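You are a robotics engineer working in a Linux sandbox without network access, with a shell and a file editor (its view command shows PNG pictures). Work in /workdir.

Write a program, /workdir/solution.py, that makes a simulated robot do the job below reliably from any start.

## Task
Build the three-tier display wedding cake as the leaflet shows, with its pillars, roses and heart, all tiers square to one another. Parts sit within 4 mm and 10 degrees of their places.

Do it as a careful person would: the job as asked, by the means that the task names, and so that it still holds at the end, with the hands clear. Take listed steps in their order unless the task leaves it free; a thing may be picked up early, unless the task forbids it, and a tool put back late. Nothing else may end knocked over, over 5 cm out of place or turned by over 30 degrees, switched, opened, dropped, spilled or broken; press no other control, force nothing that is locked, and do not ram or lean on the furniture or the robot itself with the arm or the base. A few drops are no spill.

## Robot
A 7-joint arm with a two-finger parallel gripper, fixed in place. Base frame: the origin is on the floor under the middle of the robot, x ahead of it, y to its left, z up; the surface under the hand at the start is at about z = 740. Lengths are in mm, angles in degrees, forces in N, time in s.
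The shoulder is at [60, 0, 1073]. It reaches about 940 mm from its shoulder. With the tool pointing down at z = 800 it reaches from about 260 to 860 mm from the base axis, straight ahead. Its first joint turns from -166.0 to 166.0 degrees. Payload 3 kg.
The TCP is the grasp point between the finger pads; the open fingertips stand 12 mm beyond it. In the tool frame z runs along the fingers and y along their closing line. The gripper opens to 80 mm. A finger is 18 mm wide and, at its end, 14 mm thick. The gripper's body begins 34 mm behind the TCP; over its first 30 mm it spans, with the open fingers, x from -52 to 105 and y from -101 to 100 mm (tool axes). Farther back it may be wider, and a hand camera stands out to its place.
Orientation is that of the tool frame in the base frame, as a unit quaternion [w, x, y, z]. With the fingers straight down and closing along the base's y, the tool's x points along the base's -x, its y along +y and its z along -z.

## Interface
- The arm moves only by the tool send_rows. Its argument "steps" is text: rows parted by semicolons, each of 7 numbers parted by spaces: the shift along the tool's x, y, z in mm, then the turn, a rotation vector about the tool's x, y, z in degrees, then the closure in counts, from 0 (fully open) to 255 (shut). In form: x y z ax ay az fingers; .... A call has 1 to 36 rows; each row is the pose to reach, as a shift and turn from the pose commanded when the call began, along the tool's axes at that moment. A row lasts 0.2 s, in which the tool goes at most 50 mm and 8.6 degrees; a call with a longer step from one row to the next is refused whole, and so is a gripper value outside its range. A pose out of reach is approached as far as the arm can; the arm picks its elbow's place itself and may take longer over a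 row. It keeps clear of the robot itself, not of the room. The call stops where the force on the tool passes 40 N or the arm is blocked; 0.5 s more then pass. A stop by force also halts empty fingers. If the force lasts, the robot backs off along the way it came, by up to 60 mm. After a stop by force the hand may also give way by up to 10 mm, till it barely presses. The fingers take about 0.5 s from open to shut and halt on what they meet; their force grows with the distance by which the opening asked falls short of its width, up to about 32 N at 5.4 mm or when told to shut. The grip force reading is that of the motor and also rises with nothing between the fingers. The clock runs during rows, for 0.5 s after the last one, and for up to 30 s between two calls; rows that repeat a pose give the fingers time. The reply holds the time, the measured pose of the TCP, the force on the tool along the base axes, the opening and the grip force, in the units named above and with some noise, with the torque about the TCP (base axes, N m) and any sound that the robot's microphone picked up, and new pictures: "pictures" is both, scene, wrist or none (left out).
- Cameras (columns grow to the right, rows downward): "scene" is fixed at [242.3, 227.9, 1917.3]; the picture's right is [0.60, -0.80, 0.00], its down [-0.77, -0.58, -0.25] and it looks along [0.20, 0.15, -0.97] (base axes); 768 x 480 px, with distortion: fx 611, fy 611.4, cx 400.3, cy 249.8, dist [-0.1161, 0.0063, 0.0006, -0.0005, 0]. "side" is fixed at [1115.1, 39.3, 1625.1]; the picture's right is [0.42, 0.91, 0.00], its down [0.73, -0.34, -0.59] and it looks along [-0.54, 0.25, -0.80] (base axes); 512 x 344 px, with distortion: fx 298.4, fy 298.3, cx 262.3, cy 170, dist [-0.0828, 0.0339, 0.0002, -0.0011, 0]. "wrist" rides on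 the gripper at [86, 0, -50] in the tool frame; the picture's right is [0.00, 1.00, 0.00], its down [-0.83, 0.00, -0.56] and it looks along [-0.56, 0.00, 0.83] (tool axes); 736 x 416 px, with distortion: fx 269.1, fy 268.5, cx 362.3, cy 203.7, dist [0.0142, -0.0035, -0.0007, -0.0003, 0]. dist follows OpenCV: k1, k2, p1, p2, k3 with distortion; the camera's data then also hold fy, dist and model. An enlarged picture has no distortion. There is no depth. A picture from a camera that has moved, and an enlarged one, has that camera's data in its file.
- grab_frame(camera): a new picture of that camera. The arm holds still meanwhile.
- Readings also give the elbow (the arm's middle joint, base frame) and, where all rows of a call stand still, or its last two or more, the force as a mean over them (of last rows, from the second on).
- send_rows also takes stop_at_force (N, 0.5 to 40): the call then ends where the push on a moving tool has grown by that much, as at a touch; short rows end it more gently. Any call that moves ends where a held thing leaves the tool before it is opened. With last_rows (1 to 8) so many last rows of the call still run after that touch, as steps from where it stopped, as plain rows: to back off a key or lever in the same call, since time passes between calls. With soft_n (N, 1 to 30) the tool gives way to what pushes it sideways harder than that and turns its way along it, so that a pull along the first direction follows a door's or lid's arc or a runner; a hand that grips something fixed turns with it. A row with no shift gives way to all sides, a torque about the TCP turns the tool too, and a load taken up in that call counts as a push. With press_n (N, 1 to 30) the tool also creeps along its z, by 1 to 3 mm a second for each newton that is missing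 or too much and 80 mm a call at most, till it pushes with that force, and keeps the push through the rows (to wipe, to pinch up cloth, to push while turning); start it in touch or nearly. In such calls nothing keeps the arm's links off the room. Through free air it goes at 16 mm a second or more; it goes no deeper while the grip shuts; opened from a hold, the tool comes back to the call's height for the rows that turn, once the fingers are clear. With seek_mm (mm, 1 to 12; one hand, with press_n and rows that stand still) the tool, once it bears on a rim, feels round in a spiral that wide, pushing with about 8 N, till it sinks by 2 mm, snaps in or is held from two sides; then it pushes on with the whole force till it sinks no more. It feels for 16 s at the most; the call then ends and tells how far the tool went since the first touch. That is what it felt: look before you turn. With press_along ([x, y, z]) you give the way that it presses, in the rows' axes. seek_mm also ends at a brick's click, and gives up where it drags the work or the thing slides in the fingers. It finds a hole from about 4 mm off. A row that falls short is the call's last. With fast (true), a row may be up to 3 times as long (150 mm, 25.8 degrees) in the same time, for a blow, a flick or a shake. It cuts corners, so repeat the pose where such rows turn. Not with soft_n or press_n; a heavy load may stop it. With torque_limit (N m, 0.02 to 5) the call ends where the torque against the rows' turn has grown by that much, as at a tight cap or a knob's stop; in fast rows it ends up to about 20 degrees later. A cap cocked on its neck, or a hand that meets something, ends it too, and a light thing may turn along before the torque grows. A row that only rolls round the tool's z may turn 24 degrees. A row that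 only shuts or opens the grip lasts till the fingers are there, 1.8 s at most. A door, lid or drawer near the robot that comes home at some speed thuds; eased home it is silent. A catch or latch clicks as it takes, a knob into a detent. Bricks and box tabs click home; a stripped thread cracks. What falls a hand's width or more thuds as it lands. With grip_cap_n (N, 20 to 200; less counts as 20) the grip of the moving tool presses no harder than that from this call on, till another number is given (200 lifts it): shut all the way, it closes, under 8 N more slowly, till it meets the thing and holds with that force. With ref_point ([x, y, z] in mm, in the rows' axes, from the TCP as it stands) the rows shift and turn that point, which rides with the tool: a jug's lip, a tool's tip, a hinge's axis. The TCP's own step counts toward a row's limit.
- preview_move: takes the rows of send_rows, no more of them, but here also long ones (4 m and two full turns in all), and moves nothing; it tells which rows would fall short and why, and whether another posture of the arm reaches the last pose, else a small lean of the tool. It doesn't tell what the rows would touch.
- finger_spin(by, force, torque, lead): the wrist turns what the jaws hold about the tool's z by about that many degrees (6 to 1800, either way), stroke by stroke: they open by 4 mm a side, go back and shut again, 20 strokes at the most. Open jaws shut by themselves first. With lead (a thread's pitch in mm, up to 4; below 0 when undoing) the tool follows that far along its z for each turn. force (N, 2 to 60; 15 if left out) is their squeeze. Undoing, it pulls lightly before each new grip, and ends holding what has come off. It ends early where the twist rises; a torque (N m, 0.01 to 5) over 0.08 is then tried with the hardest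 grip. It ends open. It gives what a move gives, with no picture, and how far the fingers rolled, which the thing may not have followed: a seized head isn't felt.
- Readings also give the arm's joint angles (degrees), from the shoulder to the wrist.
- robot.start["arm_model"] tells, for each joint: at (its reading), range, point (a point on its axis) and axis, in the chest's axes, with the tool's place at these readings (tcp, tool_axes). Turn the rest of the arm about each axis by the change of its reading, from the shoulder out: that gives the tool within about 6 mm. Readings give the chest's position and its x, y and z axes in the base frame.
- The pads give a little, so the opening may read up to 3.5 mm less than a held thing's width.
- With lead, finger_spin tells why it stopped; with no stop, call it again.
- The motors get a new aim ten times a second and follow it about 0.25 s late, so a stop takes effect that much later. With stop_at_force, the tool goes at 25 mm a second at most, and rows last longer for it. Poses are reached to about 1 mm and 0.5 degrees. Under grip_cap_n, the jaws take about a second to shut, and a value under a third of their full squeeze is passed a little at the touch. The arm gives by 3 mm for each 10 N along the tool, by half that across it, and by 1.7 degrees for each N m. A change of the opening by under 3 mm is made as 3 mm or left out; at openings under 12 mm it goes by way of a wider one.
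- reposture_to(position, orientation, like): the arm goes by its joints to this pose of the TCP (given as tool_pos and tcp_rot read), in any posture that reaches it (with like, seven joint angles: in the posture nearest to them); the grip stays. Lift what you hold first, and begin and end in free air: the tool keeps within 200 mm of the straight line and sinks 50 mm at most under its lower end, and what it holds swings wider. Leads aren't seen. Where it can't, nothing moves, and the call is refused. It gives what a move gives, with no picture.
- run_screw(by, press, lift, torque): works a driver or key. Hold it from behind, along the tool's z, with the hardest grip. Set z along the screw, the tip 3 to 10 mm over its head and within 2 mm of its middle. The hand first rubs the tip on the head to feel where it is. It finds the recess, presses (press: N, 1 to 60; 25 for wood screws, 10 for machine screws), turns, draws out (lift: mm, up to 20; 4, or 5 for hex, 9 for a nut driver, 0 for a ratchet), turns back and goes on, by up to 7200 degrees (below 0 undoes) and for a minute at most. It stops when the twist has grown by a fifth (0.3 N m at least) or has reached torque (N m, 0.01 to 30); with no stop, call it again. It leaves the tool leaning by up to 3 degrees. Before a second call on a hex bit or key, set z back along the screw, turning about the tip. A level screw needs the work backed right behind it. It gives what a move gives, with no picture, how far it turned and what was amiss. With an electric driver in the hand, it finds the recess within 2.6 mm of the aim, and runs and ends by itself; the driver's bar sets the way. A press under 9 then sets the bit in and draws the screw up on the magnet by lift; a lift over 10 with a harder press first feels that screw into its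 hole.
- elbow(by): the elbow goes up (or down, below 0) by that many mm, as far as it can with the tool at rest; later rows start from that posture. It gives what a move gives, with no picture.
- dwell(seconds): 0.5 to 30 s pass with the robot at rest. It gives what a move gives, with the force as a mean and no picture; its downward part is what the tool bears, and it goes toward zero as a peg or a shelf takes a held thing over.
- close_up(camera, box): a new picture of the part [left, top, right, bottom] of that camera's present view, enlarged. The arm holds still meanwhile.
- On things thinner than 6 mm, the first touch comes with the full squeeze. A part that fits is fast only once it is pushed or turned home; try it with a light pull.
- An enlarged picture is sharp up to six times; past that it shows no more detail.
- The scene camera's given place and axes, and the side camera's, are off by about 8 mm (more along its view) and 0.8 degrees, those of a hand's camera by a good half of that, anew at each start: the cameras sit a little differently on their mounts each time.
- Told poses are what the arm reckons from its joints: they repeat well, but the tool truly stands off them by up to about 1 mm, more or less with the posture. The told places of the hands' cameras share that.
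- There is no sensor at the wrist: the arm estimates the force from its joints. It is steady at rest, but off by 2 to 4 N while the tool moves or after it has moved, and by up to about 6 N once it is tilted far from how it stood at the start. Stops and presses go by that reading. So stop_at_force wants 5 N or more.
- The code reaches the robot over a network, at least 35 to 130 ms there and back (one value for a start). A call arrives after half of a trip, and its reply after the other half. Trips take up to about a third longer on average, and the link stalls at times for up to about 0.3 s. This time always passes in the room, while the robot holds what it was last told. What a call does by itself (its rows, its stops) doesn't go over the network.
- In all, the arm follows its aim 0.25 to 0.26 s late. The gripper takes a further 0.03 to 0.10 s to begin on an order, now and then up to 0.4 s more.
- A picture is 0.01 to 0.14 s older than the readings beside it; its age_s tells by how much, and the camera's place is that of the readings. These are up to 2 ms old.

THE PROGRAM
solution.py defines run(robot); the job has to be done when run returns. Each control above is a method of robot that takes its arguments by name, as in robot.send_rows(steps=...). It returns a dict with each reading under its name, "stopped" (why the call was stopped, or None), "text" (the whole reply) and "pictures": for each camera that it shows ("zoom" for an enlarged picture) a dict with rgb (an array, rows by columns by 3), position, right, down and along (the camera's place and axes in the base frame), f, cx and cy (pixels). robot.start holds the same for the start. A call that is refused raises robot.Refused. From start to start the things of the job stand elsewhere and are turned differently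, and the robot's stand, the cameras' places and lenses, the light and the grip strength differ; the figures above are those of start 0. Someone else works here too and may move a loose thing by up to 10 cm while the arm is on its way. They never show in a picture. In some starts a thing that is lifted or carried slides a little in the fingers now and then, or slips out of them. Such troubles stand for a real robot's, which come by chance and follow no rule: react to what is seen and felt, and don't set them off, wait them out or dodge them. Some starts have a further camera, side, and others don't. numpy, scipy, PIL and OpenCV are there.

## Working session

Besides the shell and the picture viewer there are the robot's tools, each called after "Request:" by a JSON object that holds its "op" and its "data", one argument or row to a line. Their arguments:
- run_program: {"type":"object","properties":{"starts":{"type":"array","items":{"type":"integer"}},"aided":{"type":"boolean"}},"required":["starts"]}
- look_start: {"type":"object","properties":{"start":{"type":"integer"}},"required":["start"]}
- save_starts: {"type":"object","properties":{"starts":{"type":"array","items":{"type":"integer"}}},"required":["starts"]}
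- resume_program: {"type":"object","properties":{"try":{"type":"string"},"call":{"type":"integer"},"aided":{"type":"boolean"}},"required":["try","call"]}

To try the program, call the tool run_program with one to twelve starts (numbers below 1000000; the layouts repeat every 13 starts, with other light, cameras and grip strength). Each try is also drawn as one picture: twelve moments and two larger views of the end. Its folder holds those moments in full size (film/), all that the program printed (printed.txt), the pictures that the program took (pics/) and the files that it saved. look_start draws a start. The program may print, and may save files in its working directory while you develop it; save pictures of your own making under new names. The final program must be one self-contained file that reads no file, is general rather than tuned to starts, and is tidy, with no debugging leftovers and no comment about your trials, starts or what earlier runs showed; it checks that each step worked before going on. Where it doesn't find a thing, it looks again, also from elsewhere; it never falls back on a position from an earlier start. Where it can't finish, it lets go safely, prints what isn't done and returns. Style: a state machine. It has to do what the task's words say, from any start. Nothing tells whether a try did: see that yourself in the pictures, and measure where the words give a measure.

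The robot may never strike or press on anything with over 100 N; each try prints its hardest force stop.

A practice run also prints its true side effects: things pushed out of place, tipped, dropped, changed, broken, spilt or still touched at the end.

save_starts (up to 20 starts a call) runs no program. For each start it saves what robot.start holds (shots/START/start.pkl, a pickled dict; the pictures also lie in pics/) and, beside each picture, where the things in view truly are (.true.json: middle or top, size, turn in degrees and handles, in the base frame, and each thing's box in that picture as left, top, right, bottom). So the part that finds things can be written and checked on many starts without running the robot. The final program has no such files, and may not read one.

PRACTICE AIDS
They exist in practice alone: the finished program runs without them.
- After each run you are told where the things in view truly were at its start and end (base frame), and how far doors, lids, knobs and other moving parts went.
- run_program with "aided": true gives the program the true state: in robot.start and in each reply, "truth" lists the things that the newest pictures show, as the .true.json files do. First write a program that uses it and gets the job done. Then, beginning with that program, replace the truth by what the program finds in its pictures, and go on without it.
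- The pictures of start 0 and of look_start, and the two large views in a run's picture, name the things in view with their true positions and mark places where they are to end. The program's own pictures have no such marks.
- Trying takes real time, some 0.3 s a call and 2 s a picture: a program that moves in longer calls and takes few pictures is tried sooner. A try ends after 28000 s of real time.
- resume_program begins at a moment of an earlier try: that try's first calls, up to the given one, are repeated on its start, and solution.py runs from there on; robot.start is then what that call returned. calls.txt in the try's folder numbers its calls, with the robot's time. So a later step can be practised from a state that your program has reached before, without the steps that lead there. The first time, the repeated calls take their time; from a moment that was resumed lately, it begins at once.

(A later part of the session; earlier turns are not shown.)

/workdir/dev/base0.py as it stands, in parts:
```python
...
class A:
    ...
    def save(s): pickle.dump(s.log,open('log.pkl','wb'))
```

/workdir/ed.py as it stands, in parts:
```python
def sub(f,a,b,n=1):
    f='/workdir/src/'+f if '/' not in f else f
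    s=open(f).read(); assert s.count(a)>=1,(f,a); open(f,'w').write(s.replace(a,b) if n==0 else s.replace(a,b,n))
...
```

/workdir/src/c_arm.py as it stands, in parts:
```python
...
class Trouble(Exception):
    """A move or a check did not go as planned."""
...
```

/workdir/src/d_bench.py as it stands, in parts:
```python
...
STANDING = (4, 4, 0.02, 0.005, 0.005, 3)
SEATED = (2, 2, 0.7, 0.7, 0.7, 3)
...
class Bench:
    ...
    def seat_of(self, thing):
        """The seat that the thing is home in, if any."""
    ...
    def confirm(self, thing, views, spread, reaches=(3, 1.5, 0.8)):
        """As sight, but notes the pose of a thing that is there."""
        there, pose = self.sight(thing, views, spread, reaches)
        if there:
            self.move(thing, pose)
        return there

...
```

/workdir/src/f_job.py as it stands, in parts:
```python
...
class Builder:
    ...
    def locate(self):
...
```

View /workdir/v/m.png

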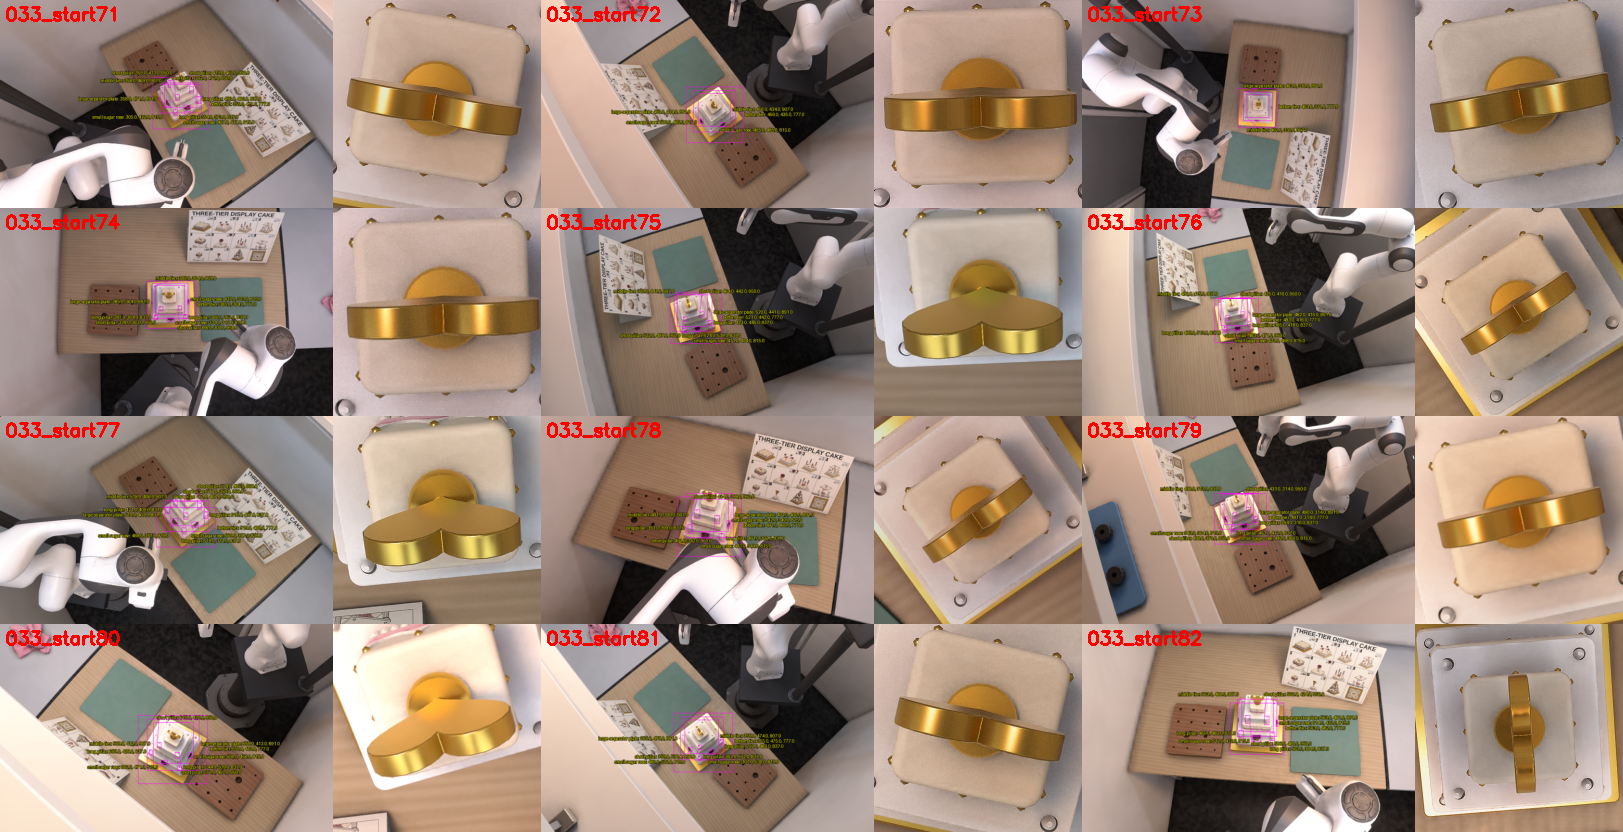

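```bash
cd /workdir; ls; cat mk.sh; cat dg.sh; ./dg.sh 033_start80 370 430 | cut -c1-220 | head -80
```

```text
cal.pkl
cal0.py
cal1.py
dev
dg.sh
dims.py
ed.py
ends.py
ev.sh
lib.py
m2.py
m3.py
meas.py
mk.sh
mkres.py
mont.py
pics
rackdata.py
rosedata.py
runs
shots
sm.py
solution.py
src
start0
summ.py
t.py
t2.py
t3.py
t4.py
t5.py
t6.py
tabledata.py
v
world.py
#!/bin/sh
cd /workdir; cat src/*.py > solution.py; for f in "$@"; do cat dev/$f.py >> solution.py; done; python3 -c "import solution"
#!/bin/sh
# dg.sh run from to : debug lines between call numbers
awk -v a=$2 -v b=$3 '{n=substr($1,2)+0} n>=a&&n<=b' runs/$1/debug.txt | grep -vE 'confirm ,|^\S+ \S+ \S+ +<' | sed 's/ cpu[0-9]*//; s/  */ /g' | cut -c1-${4:-170}
[371 v109] fit large plate [v107] hand share 0.92 d [-0.01 -0.55 0.37] [-0.1 -0.02 -0.02]
[371 v109] fit bottom tier [v107, v108] share 1.00 d [-0.63 -0.43 -0.35] [-0.03 -0.01 0.05]
[371 v109] seat seen off by [-0.65 -0.38 -0.35]
[377 v109] STOP send_rows stopped in row 10: the force on the tool changed by as much as was ask [558.0, 414.0, 898.4] [1.4, -0.8, 1.5]
[377 v109] left -0.1 [-0.07 -1.09 0.05] 29.4
[377 v109] == release 
[379 v109] == verify 
[380 v110] fit large plate [v109] share 0.76 d [-0.18 0.75 0.34] [-0.1 0.03 -0.08]
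[380 v110] seated [-0.88 -0.21 -0. ] 0.12601307413667637
[380 v110] == choose 
[380 v110] == review 
[387 v113] fit bottom tier [v110, v111, v112] share 0.42 d [ 0.57 -1.65 0. ] [ 0. 0. -0.42]
[387 v113] TROUBLE Trouble('the bottom tier has moved')
[387 v113] == recover 
[388 v113] == survey 
[401 v119] == foresee 
[401 v119] == choose 
[401 v119] == review 
[407 v122] fit bottom tier [v119, v120, v121] share 0.43 d [ 0.59 -1.37 0. ] [ 0. 0. -0.34]
[407 v122] fit large plate [v119, v120, v121] share 0.86 d [-0.4 1.91 -0.02] [0.13 0.12 0.38]
[413 v125] fit large plate [v122, v123, v124] share 0.86 d [0.12 0.09 0.12] [ 0.06 0.05 -0.02]
[413 v125] locate , <large plate [557.8 413.66 877.35] yaw -35.8 tilt 0.1> -> True
[413 v125] == choose 
[413 v125] == locate <large plate [557.91 413.77 877.46] yaw -35.8 tilt 0.2>
[419 v128] fit large plate [v125, v126, v127] share 0.89 d [-0.11 -0.06 0.05] [0.01 0.06 0.04]
[419 v128] locate , <large plate [557.91 413.77 877.46] yaw -35.8 tilt 0.2> -> True
[419 v128] pick [557.87 413.69 898.51 0.07 0.25 39.27] cost 0.0 grip (0, 0, 21)
[419 v128] == approach 
[422 v129] fit large plate [v128] share 0.89 d [ 0.49 0.07 -0.48] [-0.15 -0.13 -0.04]
[423 v129] == grasp 
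[429 v129] opening 29.7 hold [-0.29 0. 20.87] [ 0. -0. -1.]
[429 v129] == lift 
```

```bash
cd /workdir; cat runs/033_start80/printed.txt | head -30; grep -n "def review" -A48 src/f_job.py
```

```text
lift: the small rose did not come up
review: the bottom tier has moved
The cake is built.
277:    def review(self):
278-        bench, (kind, holder, _) = self.bench, STEPS[self.reviewed]
279-        parts, holder = bench.all(kind), bench.one(holder)
280-        views = bench.look_round(parts[0] if len(parts) == 1 else holder)
281-        if bench.confirm(holder, views, SEATED if holder.seat else STANDING) is False and not holder.seat:
282-            raise Trouble(f"the {holder.kind.name} has moved")
283-        for part in parts:
284-            if bench.confirm(part, views, SEATED) is False or bench.seat_of(part) is None:
285-                if not bench.locate(part):
286-                    raise Trouble(f"a {kind.name} is missing from the cake")
287-        if all(part.built_in for part in parts):
288-            self.reviewed += 1
289-        return State.CHOOSE
290-
291-    def recover(self):
292-        arm, bench = self.arm, self.bench
293-        if bench.load:
294-            arm.open_to(0)
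295-            if arm.opening < self.pick.grip.width - 5:
296-                bench.lose_load()
297-        if arm.closure == SHUT and not bench.load:
298-            arm.open_to(arm.opening + SPARE_OPENING)
299-        self.troubles_in_hand = self.troubles_in_hand + 1 if bench.load else 0
300-        arm.rise(HOVER, 5, stop_at_force=25)
301-        return State.SURVEY if self.troubles_in_hand < 8 else State.GIVE_UP
302-
303-    def give_up(self):
304-        arm, bench = self.arm, self.bench
305-        if bench.load:
306-            placing = Planner(bench, self.part, 0.2).best_placing(self.hold, self.pick.grip, 2)
307-            with suppress(Trouble):
308-                if placing:
309-                    bench.travel(shift(z=15) @ placing.tool)
310-            if not arm.rise(TABLE_HEIGHT - 10 - bench.held.corners[:, 2].min(), 5, stop_at_force=TOUCH):
311-                arm.open_to(self.pick.grip.width + SPARE_OPENING)
312-        arm.rise(HOVER + 40, 5, stop_at_force=25)
313-        return State.DONE
314-
315-    def finish(self):
316-        self.bench.travel(hand_pose(AT_REST))
317-        return State.DONE
318-
319-
320-def run(robot):
321-    Builder(robot).run()
```

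```bash
cd /workdir; ./dg.sh 033_start80 430 620 | grep -E "fit (bottom|large plate|middle)|TROUBLE|==|seat" | cut -c1-200 | head -90
```

```text
[431 v130] fit large plate [v129] hand share 0.93 d [-0.18 -0.76 -0.08] [-0.02 -0.02 0.13]
[431 v130] == carry 
[432 v130] placing [558.29 411.71 898.16 -0.17 0.17 39.06] cost 0.0 seat(bottom tier,(0, 0, 136))
[432 v130] == set_down 
[434 v132] fit large plate [v130] hand share 0.92 d [-0.16 -0.95 0.12] [-0. -0.11 0.16]
[434 v132] fit bottom tier [v130, v131] share 0.89 d [-0.17 0.89 -0.25] [0.01 0. 0.29]
[434 v132] seat seen off by [-0.16 0.87 -0.25]
[440 v132] == release 
[442 v132] == verify 
[443 v133] fit large plate [v132] share 0.90 d [-0.25 0.33 0.01] [-0.08 0.11 -0.2 ]
[443 v133] seated [-1.05 0.7 -0.25] 0.131883409403855
[443 v133] == choose 
[443 v133] == review 
[450 v136] fit bottom tier [v133, v134, v135] share 0.47 d [-0.24 -0.82 0. ] [ 0. -0. -0.33]
[450 v136] fit large plate [v133, v134, v135] share 0.86 d [-0.16 0.97 0.19] [0.09 0.05 0.33]
[450 v136] == choose 
[450 v136] == locate <middle tier [623.98 149.29 747.75] yaw -41.9 tilt 0.5>
[458 v139] fit middle tier [v136, v137, v138] share 0.74 d [-0.1 0.26 1.54] [ 0.11 -0.05 0.02]
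[458 v139] == approach 
[461 v140] fit middle tier [v139] share 0.97 d [ 0.53 0.49 -0.21] [-0.09 -0.22 0.17]
[462 v140] == grasp 
[464 v140] == lift 
[466 v141] fit middle tier [v140] hand share 0.90 d [-0.23 -0.66 0.19] [ 0.12 -0.04 -0.18]
[466 v141] == carry 
[467 v141] placing [526.88 435.15 927.5 -0.21 0.04 53.61] cost 0.1 seat(large plate,(0, 0, 6))
[467 v141] == set_down 
[469 v143] fit middle tier [v141] hand share 0.88 d [ 0.15 -1.11 0.23] [ 0.19 0.01 -0.05]
[469 v143] fit large plate [v141, v142] share 0.92 d [ 0.68 0.1 -0.19] [0.04 0.03 0.02]
[469 v143] seat seen off by [ 0.68 0.11 -0.19]
[475 v143] == release 
[477 v143] == verify 
[478 v144] fit middle tier [v143] share 0.90 d [ 0.18 0.4 -0.15] [-0.06 -0.01 0.18]
[478 v144] seated [ 1.2 0.28 -0.34] 0.027357554749148843
[478 v144] == choose 
[478 v144] == review 
[484 v147] fit large plate [v144, v145, v146] share 0.88 d [-0.04 -0.14 0.2 ] [0.05 0.27 0.08]
[484 v147] fit middle tier [v144, v145, v146] share 0.84 d [-0.95 -0.31 0.38] [-0.24 -0.12 -0.22]
[484 v147] == choose 
[484 v147] == locate <large rose [284.39 596.39 772.17] yaw -44.4 tilt 0.6>
[484 v147] == approach 
[488 v148] == grasp 
[494 v148] == lift 
[496 v149] == carry 
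[497 v149] placing [558.15 412.06 951.81 4.28 -5.01 39.04] cost 0.4 seat(middle tier,(0, 0, 50))
[497 v149] == set_down 
[499 v151] fit middle tier [v149, v150] share 0.90 d [ 0.58 -0.37 -0.34] [ 0.05 -0.05 0.06]
[499 v151] seat seen off by [ 0.56 -0.39 -0.34]
[501 v151] == release 
[503 v151] == verify 
[504 v152] seated [ 1.26 0.34 -0.25] 0.1695678975403814
[504 v152] == choose 
[504 v152] == review 
[511 v155] fit middle tier [v152, v153, v154] share 0.80 d [ 0.43 -0.01 -0.24] [ 0.19 -0.2 0.12]
[511 v155] == choose 
[511 v155] == locate <short pillar [292.88 676.22 773.87] yaw -46.8 tilt 0.4>
[511 v155] == approach 
[515 v156] == grasp 
[521 v156] == lift 
[523 v157] == carry 
[524 v157] placing [502.51 402.82 979.76 0.03 -0.37 39.17] cost 0.0 seat(middle tier,(-40, -40, 50))
[524 v157] == set_down 
[526 v159] fit middle tier [v157, v158] share 0.70 d [ 0.45 0.63 -0.44] [-0. 0.06 0.08]
[526 v159] seat seen off by [ 0.49 0.56 -0.38]
[530 v159] == release 
[532 v159] == verify 
[533 v160] seated [ 0.44 0.3 -1.01] 0.4170866255032729
[533 v160] == choose 
[533 v160] == locate <short pillar [338.38 631.42 773.93] yaw -44.9 tilt 0.4>
[533 v160] == approach 
[538 v161] == grasp 
[544 v161] == lift 
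[546 v162] == carry 
[547 v162] placing [549.32 467.72 977.72 -0.35 -1.06 39.17] cost 0.1 seat(middle tier,(-40, 40, 50))
[547 v162] == set_down 
[549 v164] fit middle tier [v162, v163] share 0.87 d [ 0.82 -0.13 -0.15] [-0.11 0.04 0.1 ]
[549 v164] seat seen off by [ 0.74 -0.09 -0.25]
[552 v164] == release 
[554 v164] == verify 
[555 v165] seated [ 1.05 1.03 -0.86] 0.36684698672544414
[555 v165] == choose 
[555 v165] == locate <short pillar [383.79 586.57 774.06] yaw -46.7 tilt 0.7>
[555 v165] == approach 
[559 v166] == grasp 
[564 v166] == lift 
[566 v167] == carry 
[567 v167] placing [614.87 421.54 978.14 -0.35 -0.9 39.17] cost 0.1 seat(middle tier,(40, 40, 50))
[567 v167] == set_down 
[569 v169] fit middle tier [v167, v168] share 0.75 d [ 0.52 -0.68 -0.17] [-0.06 -0.03 0.24]
[569 v169] seat seen off by [ 0.47 -0.42 -0.15]
[575 v169] == release 
```

```bash
cd /workdir; grep -n "def confirm" -A34 src/d_bench.py; grep -n "def agrees" -A14 src/*.py; grep -n "def look_round" -A22 src/d_bench.py; grep -n "def survey" -A40 src/d_bench.py | head -70
```

```text
305:    def confirm(self, thing, views, spread, reaches=(3, 1.5, 0.8)):
306-        """As sight, but notes the pose of a thing that is there."""
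307-        there, pose = self.sight(thing, views, spread, reaches)
308-        if there:
309-            self.move(thing, pose)
310-        return there
311-
312-    def find_large(self, kind, views):
313-        """Looks for a thing that stands level on the table, or for a part on the mat or something higher."""
314-        table, known, others = self.one(TABLE).pose, self.all(kind), self.without(*self.all(kind))
315-        turns = np.arange(-60, 60, 2) if kind is LEAFLET else np.arange(-45, 45, 3)
316-        for heights in ((8, 0), (74, 32)) if kind.grips else ((0,),):
317-            found = [one for height in heights
318-                     for one in find_level(kind, views, table @ shift(z=height), (1200, 720), 2.5, turns)]
319-            pose, share = best_fit(kind, found, views, others, RESTING if kind.grips else STANDING, (6, 3, 1.5))
320-            if share > 0.4:
321-                if known:
322-                    self.move(known[0], nearest_quarter(pose, known[0].pose) if kind.square else pose)
323-                else:
324-                    self.add(Thing(kind, pose))
325-                return True
326-        return False
327-
328-    def read_rack(self, rack, views):
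329-        """Measures the rack by the pillars in it, which also tell which way round it stands."""
330-        fits = [fit(Thing(PILLAR_CAPS, rack.pose @ turn(z=yaw)), views, [], STANDING, (6, 3, 1.5)) for yaw in QUARTERS]
331-        rack.pose, share = max(fits, key=lambda found: np.nan_to_num(found[1]))
332-        if not share > 0.45:
333-            self.things.remove(rack)
334-            raise Trouble("the pillars were not seen in the rack")
335-        self.seats += [Seat(kind, rack, point) for kind, point in RACK_HOLES]
336-
337-    def find_seated(self, kind, views):
338-        for seat in self.free_seats(kind):
339-            for yaw in range(0, 180, 20) if kind.square else [0]:
155:    def look_round(self, thing, spare=25):
156-        """Close pictures of a thing from several sides."""
157-        views = []
158-        for yaw, slant in ((0, 30), (-60, 0), (60, 0)):
159-            if self.face(thing.middle, 160 + 0.7 * thing.kind.radius, yaw, slant, [thing], views):
160-                views.append(self.close_up(thing, spare))
161-        return views
162-
163-    def travel(self, goal):
164-        return self.arm.travel(goal, self.obstacles, self.hand_skin)
165-
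166-    def face(self, target, distance, yaw=0, slant=25, ignore=(), taken=()):
167-        """Points the camera at the target, as near to the yaw (from straight out) and the slant as
168-        reach, room and a clear sight allow, and from another side than the views taken.  False if it can't."""
169-        options = []
170-        for option_yaw, option_slant, extra in product(range(-90, 181, 30), (-15, 0, 15, 30), (0, 70, 160)):
171-            pose = turn(z=bearing(target) + option_yaw) @ DOWNWARD @ turn(y=option_slant)
172-            camera = pose @ self.mount
173-            eye = target - camera[:3, 2] * (distance + extra)
174-            alike = sum(angle_between(eye - target, view.eye - target) < 22 for view in taken)
175-            options.append((abs(option_yaw - yaw) / 45 + abs(option_slant - slant) / 15 + extra / 50 + 4 * alike,
176-                            placed(pose, eye - camera[:3, 3]), eye))
177-        gaps = clearances([option[1] for option in options], self.hand_skin, self.obstacles, 30)
```

```bash
cd /workdir; for r in runs/033_start* runs/029_start*; do echo -n "$r: "; grep -E "fit bottom tier \[v[0-9]+, v[0-9]+, v" $r/debug.txt | sed -E 's/.*share ([0-9.]+).*/\1/' | tr '\n' ' '; echo; done; awk '{n=substr($1,2)+0} n>=386&&n<=408' runs/033_start80/debug.txt | grep -E "confirm|fit|locate" | cut -c1-200
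```

```text
runs/033_start71: 0.83 0.88 0.72 
runs/033_start72: 0.85 0.90 0.95 
runs/033_start73: 0.82 0.91 0.77 
runs/033_start74: 0.66 0.84 0.87 
runs/033_start75: 0.80 0.82 0.91 
runs/033_start76: 0.82 0.88 0.91 
runs/033_start77: 0.80 0.82 0.87 0.84 
runs/033_start78: 0.80 0.91 0.94 
runs/033_start79: 0.69 0.86 0.63 
runs/033_start80: 0.66 0.91 0.42 0.43 0.47 
runs/033_start81: 0.81 0.85 0.80 
runs/033_start82: 0.88 0.80 0.81 
runs/029_start43: 0.84 0.84 0.94 
runs/029_start58: 0.84 0.88 0.73 
runs/029_start61: 0.88 0.91 0.93 
runs/029_start62: 0.85 0.96 0.92 
runs/029_start63: 0.84 0.79 0.80 
runs/029_start64: 0.72 0.84 0.83 
runs/029_start65: 0.82 0.79 0.91 
runs/029_start66: 0.74 0.89 0.61 
runs/029_start67: 0.12 0.75 0.94 0.70 
runs/029_start68: 0.65 0.91 0.80 
runs/029_start69: 0.87 0.86 0.91 
runs/029_start70: 0.68 0.78 0.88 
[387 v113 cpu183]    fit bottom tier [v110, v111, v112]  share 0.42 d [ 0.57 -1.65  0.  ] [ 0.    0.   -0.42]
[387 v113 cpu183] confirm , <bottom tier [558.47 412.74 741.37] yaw -35.8 tilt 0.0>, [v110, v111, v112], [4, 4, 0.02, 0.01, 0.01, 3] -> False
[407 v122 cpu186]    fit bottom tier [v119, v120, v121]  share 0.43 d [ 0.59 -1.37  0.  ] [ 0.    0.   -0.34]
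[407 v122 cpu186] confirm , <bottom tier [558.47 412.74 741.37] yaw -35.8 tilt 0.0>, [v119, v120, v121], [4, 4, 0.02, 0.01, 0.01, 3] -> True
[407 v122 cpu186]    fit large plate [v119, v120, v121]  share 0.86 d [-0.4   1.91 -0.02] [0.13 0.12 0.38]
[407 v122 cpu186] confirm , <large plate [558.23 411.72 877.36] yaw -36.1 tilt 0.1>, [v119, v120, v121], [2, 2, 0.70, 0.70, 0.70, 3] -> True
```

```bash
cd /workdir; sed -n 280,311p src/d_bench.py; sed -n 20,100p src/f_job.py; ls runs/033_start80/pics | sed -n 110,116p
```

```text
        else:
            raise Trouble("the bottom tier was not found")
        self.things.append(Thing(BOTTOM_TIER, pose))
        self.calibrate(self.things[-1])
        views = [self.corrected(view) for view in views] + self.take_overviews(*OVERVIEWS[1])
        area = self.one(TABLE).pose
        if not self.fit_table(views, placed(area, np.r_[area[:2, 3], self.one(BOTTOM_TIER).pose[2, 3]]), range(-6, 7)):
            raise Trouble("the table's edges were not seen")
        grid = level_grid(self.one(TABLE).pose, np.subtract(TABLE_SIZE, 60), 10)
        self.table_tint = np.median(np.vstack([image[counts] for image, counts in
                                               (view.flatten(grid) for view in views)]), 0)[1:]
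        return views

    # ---- finding things

    def sight(self, thing, views, spread, reaches=(3, 1.5, 0.8)):
        """Fits a thing near its pose.  Gives whether it is there (None if it doesn't show) and its pose."""
        others = self.without(thing)
        pose, share = fit(thing, views, others, spread, reaches)
        if np.isnan(share):
            return None, pose
        if share > 0.42 and thing.kind.colours and not thing.kind.white:
            return bool(match(thing.kind, views, others, self.table_tint, [pose], np.zeros((1, 3)))[0, 0] > 0.2), pose
        return share > 0.42, pose

    def confirm(self, thing, views, spread, reaches=(3, 1.5, 0.8)):
        """As sight, but notes the pose of a thing that is there."""
        there, pose = self.sight(thing, views, spread, reaches)
        if there:
            self.move(thing, pose)
        return there

    GRASP = auto()
    LIFT = auto()         # lift it and measure how it is held
    CARRY = auto()
    SET_DOWN = auto()
    RELEASE = auto()
    VERIFY = auto()       # see where the part has come to rest
    REVIEW = auto()       # check a finished step before the next covers it
    RECOVER = auto()
    GIVE_UP = auto()
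    FINISH = auto()
    DONE = auto()


class Builder:
    """Each state is a method of the same name that gives the next state."""

    def __init__(self, robot):
        self.robot, self.arm = robot, Arm(robot)
        self.bench = Bench(robot, self.arm)
        self.part = self.pick = self.placing = None
        self.target = None          # the pose of the placing's seat, as last seen
        self.settled_hold = None    # the part's pose in the tool frame, as of the grasp or the last slide
        self.early = False          # whether the part is only being brought nearer, before its turn
        self.stocked = False        # whether everything has been looked for
        self.reviewed = 0           # how many of the leaflet's steps are done and checked
        self.surveys = self.troubles = self.troubles_in_hand = 0
        self.failures = Counter()

    def run(self):
        state = State.SURVEY
        while state is not State.DONE:
            try:
                state = getattr(self, state.name.lower())()
            except (Trouble, self.robot.Refused, *FIT_ERRORS) as trouble:
                print(f"{state.name.lower()}: {trouble}")
                self.troubles += 1
                if state is State.GIVE_UP:
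                    break
                state = State.RECOVER if self.troubles < MOST_TROUBLES else State.GIVE_UP
        undone = [kind.name for kind, _, _ in STEPS[self.reviewed:]]
        print("Not done: " + ", ".join(undone) if undone else "The cake is built.")

    # ---- the held part

    @property
    def hold(self):
        return self.bench.load.pose

    def check_grip(self):
        if not -5 < self.arm.opening - self.pick.grip.width < 3:
            raise Trouble(f"the {self.part.kind.name} is not in the fingers")

    def measure_hold(self, view):
        """Fits the held part in a view.  It may have slid, or swung about the closing line."""
        self.check_grip()
        tool, best = self.arm.pose, (0.3, None)
        for slide, swung in product((0, 6, 12), (0, -12, 12, -25, 25)):
            guess = shift(z=-slide) @ tool @ turn(y=swung) @ self.settled_hold
            pose, share = fit(Thing(self.part.kind, guess), [view], [], (0.4, 1, 1, 1, 2, 1), (5, 3, 1.5, 0.8), tool)
            best = max(best, (np.nan_to_num(share) - slide / 150 - abs(swung) / 80, pose), key=FIRST)
            if best[0] > 0.6:
                break
        if best[1] is not None:
            self.bench.load.pose = inverse(tool) @ best[1]
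            if length((self.hold - self.settled_hold)[:3, 3]) > 2.5:
                self.settled_hold = self.hold

    def aim(self):
        """The tool's pose that brings the part, as it is held now, to its place."""
        part = self.placing.tool @ self.hold
        if self.placing.seat is None:
            return shift(z=self.placing.floor - transform(part, self.part.kind.corners)[:, 2].min()) @ self.placing.tool
        if self.part.kind.square:
            return nearest_quarter(self.target, part) @ inverse(self.hold)
        return placed(swing(part[:3, 2], self.target[:3, 2]) @ part, self.target[:3, 3]) @ inverse(self.hold)

    def height_left(self):
        return (self.arm.pose - self.aim())[2, 3]

    def ease_in(self):
        """Helps a part on that has stopped on the rim or in the mouth of its seat.  The hand gives way
196_wrist.png
203_zoom.json
203_zoom.png
206_zoom.json
206_zoom.png
208_zoom.json
208_zoom.png
```

```bash
cd /workdir; ls runs/033_start80/pics | grep png | awk -F_ '$1>=378 && $1<=390'; python3 - <<'E'
from PIL import Image
import glob
fs=[f for f in sorted(glob.glob('runs/033_start80/pics/*.png')) if 381<=int(f.split('/')[-1][:3])<=388]
print(fs)
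ims=[Image.open(f).convert('RGB') for f in fs][:3]
w=sum(i.width for i in ims);h=max(i.height for i in ims)
m=Image.new('RGB',(w,h));x=0
for i in ims: m.paste(i,(x,0));x+=i.width
m.thumbnail((1500,700));m.save('v/m.png')
E
grep -n "def set_down" -A42 src/f_job.py
```

```text
382_zoom.png
384_zoom.png
386_zoom.png
389_wrist.png
['runs/033_start80/pics/382_zoom.png', 'runs/033_start80/pics/384_zoom.png', 'runs/033_start80/pics/386_zoom.png']
228:    def set_down(self):
229-        arm, bench, kind, seat = self.arm, self.bench, self.part.kind, self.placing.seat
230-        depth = kind.depth if seat else 0
231-        slack = 8 + 10 * self.troubles_in_hand if not seat else depth - 9 if kind.colours else 3
232-        for nudge in NUDGES:
233-            views = [bench.close_up(bench.held, 18), bench.picture()]
234-            self.measure_hold(views[0])
235-            if seat:
236-                self.target = bench.centring(seat) @ bench.sight_seat(seat, views)
237-            goal = shift(*nudge * turn(z=hand_state(arm.pose)[5])[:3, 0]) @ self.aim()
238-            if length(rotation_vector(inverse(goal) @ self.placing.tool)) > 6:
239-                return State.CARRY
240-            if not arm.glide(shift(z=depth + 4) @ goal, 4, stop_at_force=TOUCH + 3):
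241-                raise Trouble(f"the {kind.name} met something")
242-            arm.settle(shift(z=depth + 4) @ goal)
243-            touched = not arm.glide(shift(z=-8 if seat else -14) @ goal, 2, stop_at_force=TOUCH)
244-            self.check_grip()
245-            if touched and seat:
246-                self.ease_in()
247-            if (touched or not seat) and self.height_left() < slack:
248-                return State.RELEASE
249-            arm.rise(depth + 12 - self.height_left(), 5)
250-            if not (touched and seat):
251-                break
252-        bench.mishaps.append(self.placing.tool)
253-        raise Trouble(f"the {kind.name} did not come to rest in its place")
254-
255-    def release(self):
256-        part, seat = self.part, self.placing.seat
257-        part.pose, part.seat = self.aim() @ self.hold, seat
258-        self.arm.open_to(self.pick.grip.width + SPARE_OPENING)
259-        self.bench.load = None
260-        self.bench.things.append(part)
261-        if not self.arm.rise(HOVER, 5, stop_at_force=2 * TOUCH):
262-            raise Trouble("the fingers caught on something")
263-        return State.VERIFY
264-
265-    def verify(self):
266-        bench, part, seat = self.bench, self.part, self.placing.seat
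267-        if not (seat and bench.confirm(part, [bench.close_up(part)], SEATED) and bench.seat_of(part) is seat):
268-            if seat:
269-                bench.confirm(seat.holder, bench.look_round(seat.holder), SEATED if seat.holder.seat else STANDING)
270-            if not bench.locate(part):
```

View /workdir/v/m.png

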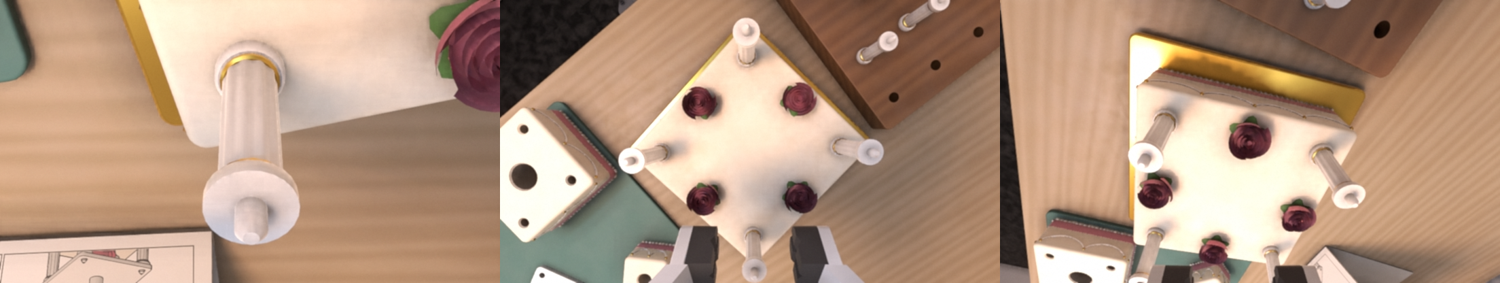

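```bash
cd /workdir; python3 - <<'E'
from PIL import Image
import glob
fs=sorted(glob.glob('runs/033_start80/pics/*.png'),key=lambda f:int(f.split('/')[-1].split('_')[0]))
fs=[f for f in fs if 'wrist' in f or 'zoom' in f]
print(len(fs),[f.split('/')[-1] for f in fs[104:118]])
ims=[Image.open(f).convert('RGB').resize((490,277)) for f in fs[109:115]]
m=Image.new('RGB',(1470,554))
for k,i in enumerate(ims): m.paste(i,(k%3*490,k//3*277))
m.save('v/m.png')
E
```

```text
209 ['395_zoom.png', '398_zoom.png', '402_wrist.png', '411_wrist.png', '414_wrist.png', '415_wrist.png', '424_wrist.png', '427_zoom.png', '429_zoom.png', '431_zoom.png', '434_wrist.png', '437_wrist.png', '440_wrist.png', '442_wrist.png']
```

View /workdir/v/m.png

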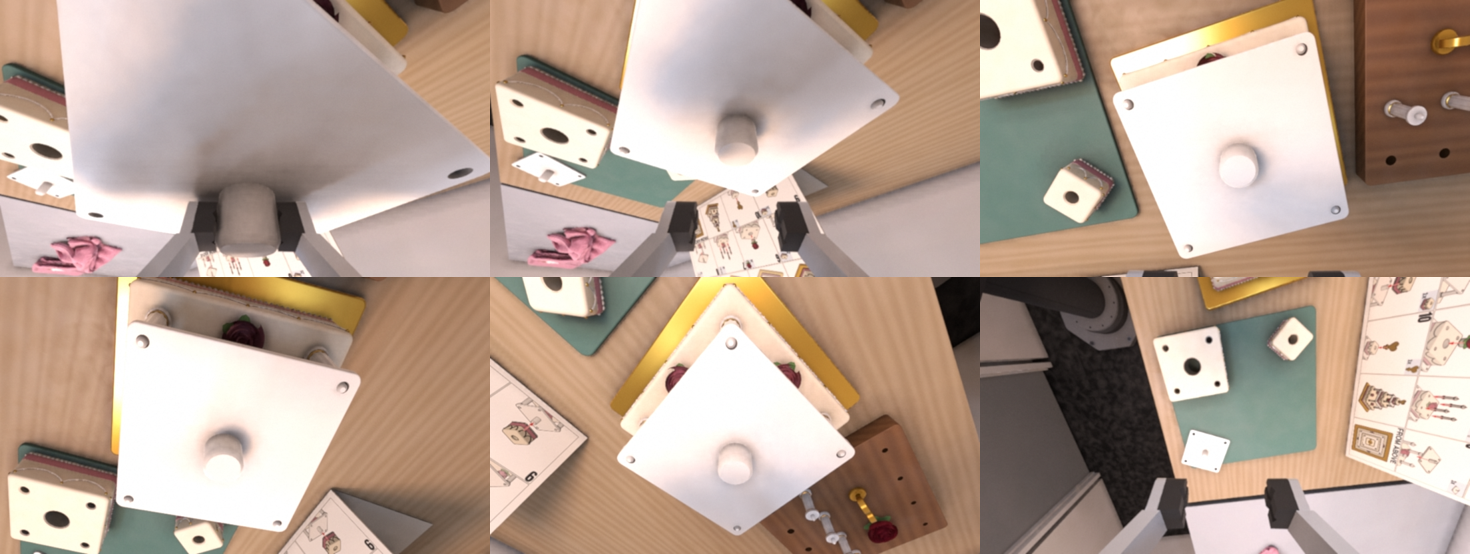

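```bash
cd /workdir; python3 - <<'E'
from ed import *
sub('src/f_job.py','''        if bench.confirm(holder, views, SEATED if holder.seat else STANDING) is False and not holder.seat:
            raise Trouble(f"the {holder.kind.name} has moved")
        for part in parts:
            if bench.confirm(part, views, SEATED) is False or bench.seat_of(part) is None:
                if not bench.locate(part):
''','''        holder_seen = bench.confirm(holder, views, SEATED if holder.seat else STANDING)
        for part in parts:
            if bench.confirm(part, views, SEATED) is False or bench.seat_of(part) is None:
                if holder_seen is False and not holder.seat:
                    raise Trouble(f"the {holder.kind.name} has moved")
                if not bench.locate(part):
''')
E
cat ed.py; grep -n "def review" -A15 src/f_job.py; grep -n "def seat_of" -A14 src/d_bench.py; grep -n "def locate" -A30 src/d_bench.py
```

```text
def sub(f,a,b,n=1):
    f='/workdir/src/'+f if '/' not in f else f
    s=open(f).read(); assert s.count(a)>=1,(f,a); open(f,'w').write(s.replace(a,b) if n==0 else s.replace(a,b,n))
def between(f,a,b,new):
    f='/workdir/src/'+f if '/' not in f else f
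    s=open(f).read(); i=s.index(a); j=s.index(b,i+1) if b else len(s); open(f,'w').write(s[:i]+new+s[j:])
277:    def review(self):
278-        bench, (kind, holder, _) = self.bench, STEPS[self.reviewed]
279-        parts, holder = bench.all(kind), bench.one(holder)
280-        views = bench.look_round(parts[0] if len(parts) == 1 else holder)
281-        holder_seen = bench.confirm(holder, views, SEATED if holder.seat else STANDING)
282-        for part in parts:
283-            if bench.confirm(part, views, SEATED) is False or bench.seat_of(part) is None:
284-                if holder_seen is False and not holder.seat:
285-                    raise Trouble(f"the {holder.kind.name} has moved")
286-                if not bench.locate(part):
287-                    raise Trouble(f"a {kind.name} is missing from the cake")
288-        if all(part.built_in for part in parts):
289-            self.reviewed += 1
290-        return State.CHOOSE
291-
292-    def recover(self):
110:    def seat_of(self, thing):
111-        """The seat that the thing is home in, if any."""
112-        rough = any(colour in ROUGHNESS for colour in thing.kind.colours)
113-        for seat in [thing.seat] * bool(thing.seat) + self.free_seats(thing.kind):
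114-            miss = inverse(seat.pose) @ thing.pose
115-            if length(miss[:3, 3]) < (2.6 + 0.7 * rough if seat.on_cake else 4.5) and tilt(miss) < 5 + 5 * rough:
116-                if not seat.on_cake or self.well_turned(thing.kind, thing.pose, seat):
117-                    return seat
118-        return None
119-
120-    def surface(self, cell, things):
121-        """A grid over the table, laid on top of the things."""
122-        grid = level_grid(self.one(TABLE).pose, TABLE_SIZE, cell)
123-        for thing in things:
124-            for solid in thing.kind.body if thing.kind not in (TABLE, WALLS) else []:
395:    def locate(self, thing):
396-        """Measures a thing from several sides.  If it isn't about where it was, it is forgotten."""
397-        views = self.look_round(thing)
398-        if not (thing.kind.colours and views):
399-            there = self.confirm(thing, views, RESTING, (6, 3, 1.5, 0.8))
400-        else:
401-            there, pose = self.sight(thing, views, LOOSE)
402-            if not there or fit(Thing(thing.kind, pose), views, self.without(thing), LOOSE, (0.8,))[1] < 0.75:
403-                found = find_loose(thing.kind, views, self.without(thing), self.table_tint, thing.middle)
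404-                if found is not None:
405-                    there, pose = True, found
406-            thing.pose = pose
407-            self.lay_flat(thing, views)
408-        if there:
409-            thing.seat = self.seat_of(thing)
410-        else:
411-            self.forget(thing)
412-        return bool(there)
413-
414-    def sight_seat(self, seat, views):
415-        """The pose of a seat as it shows from the arm's present posture.  Notes it if the holder has shifted."""
416-        holder = seat.holder
417-        if not seat.on_cake:
418-            holder = Thing(Kind("hole", holes(2 * seat.kind.solids[0].rim.max() + 0.6, [(0, 0)], 0)), seat.pose)
419-        pose, share = fit(holder, views, self.without(seat.holder), (0.7, 0.7, 0.5, 0.1, 0.1, 0.3), (5, 3, 1.5, 0.8))
420-        if share < 0.2 and seat.kind.colours:
421-            raise Trouble(f"the {seat.holder.kind.name} has moved")
422-        if not share > 0.5:
423-            return seat.pose
424-        seen = pose @ inverse(holder.pose) @ seat.pose
425-        if seat.on_cake and length((seen - seat.pose)[:2, 3]) > 2:
```

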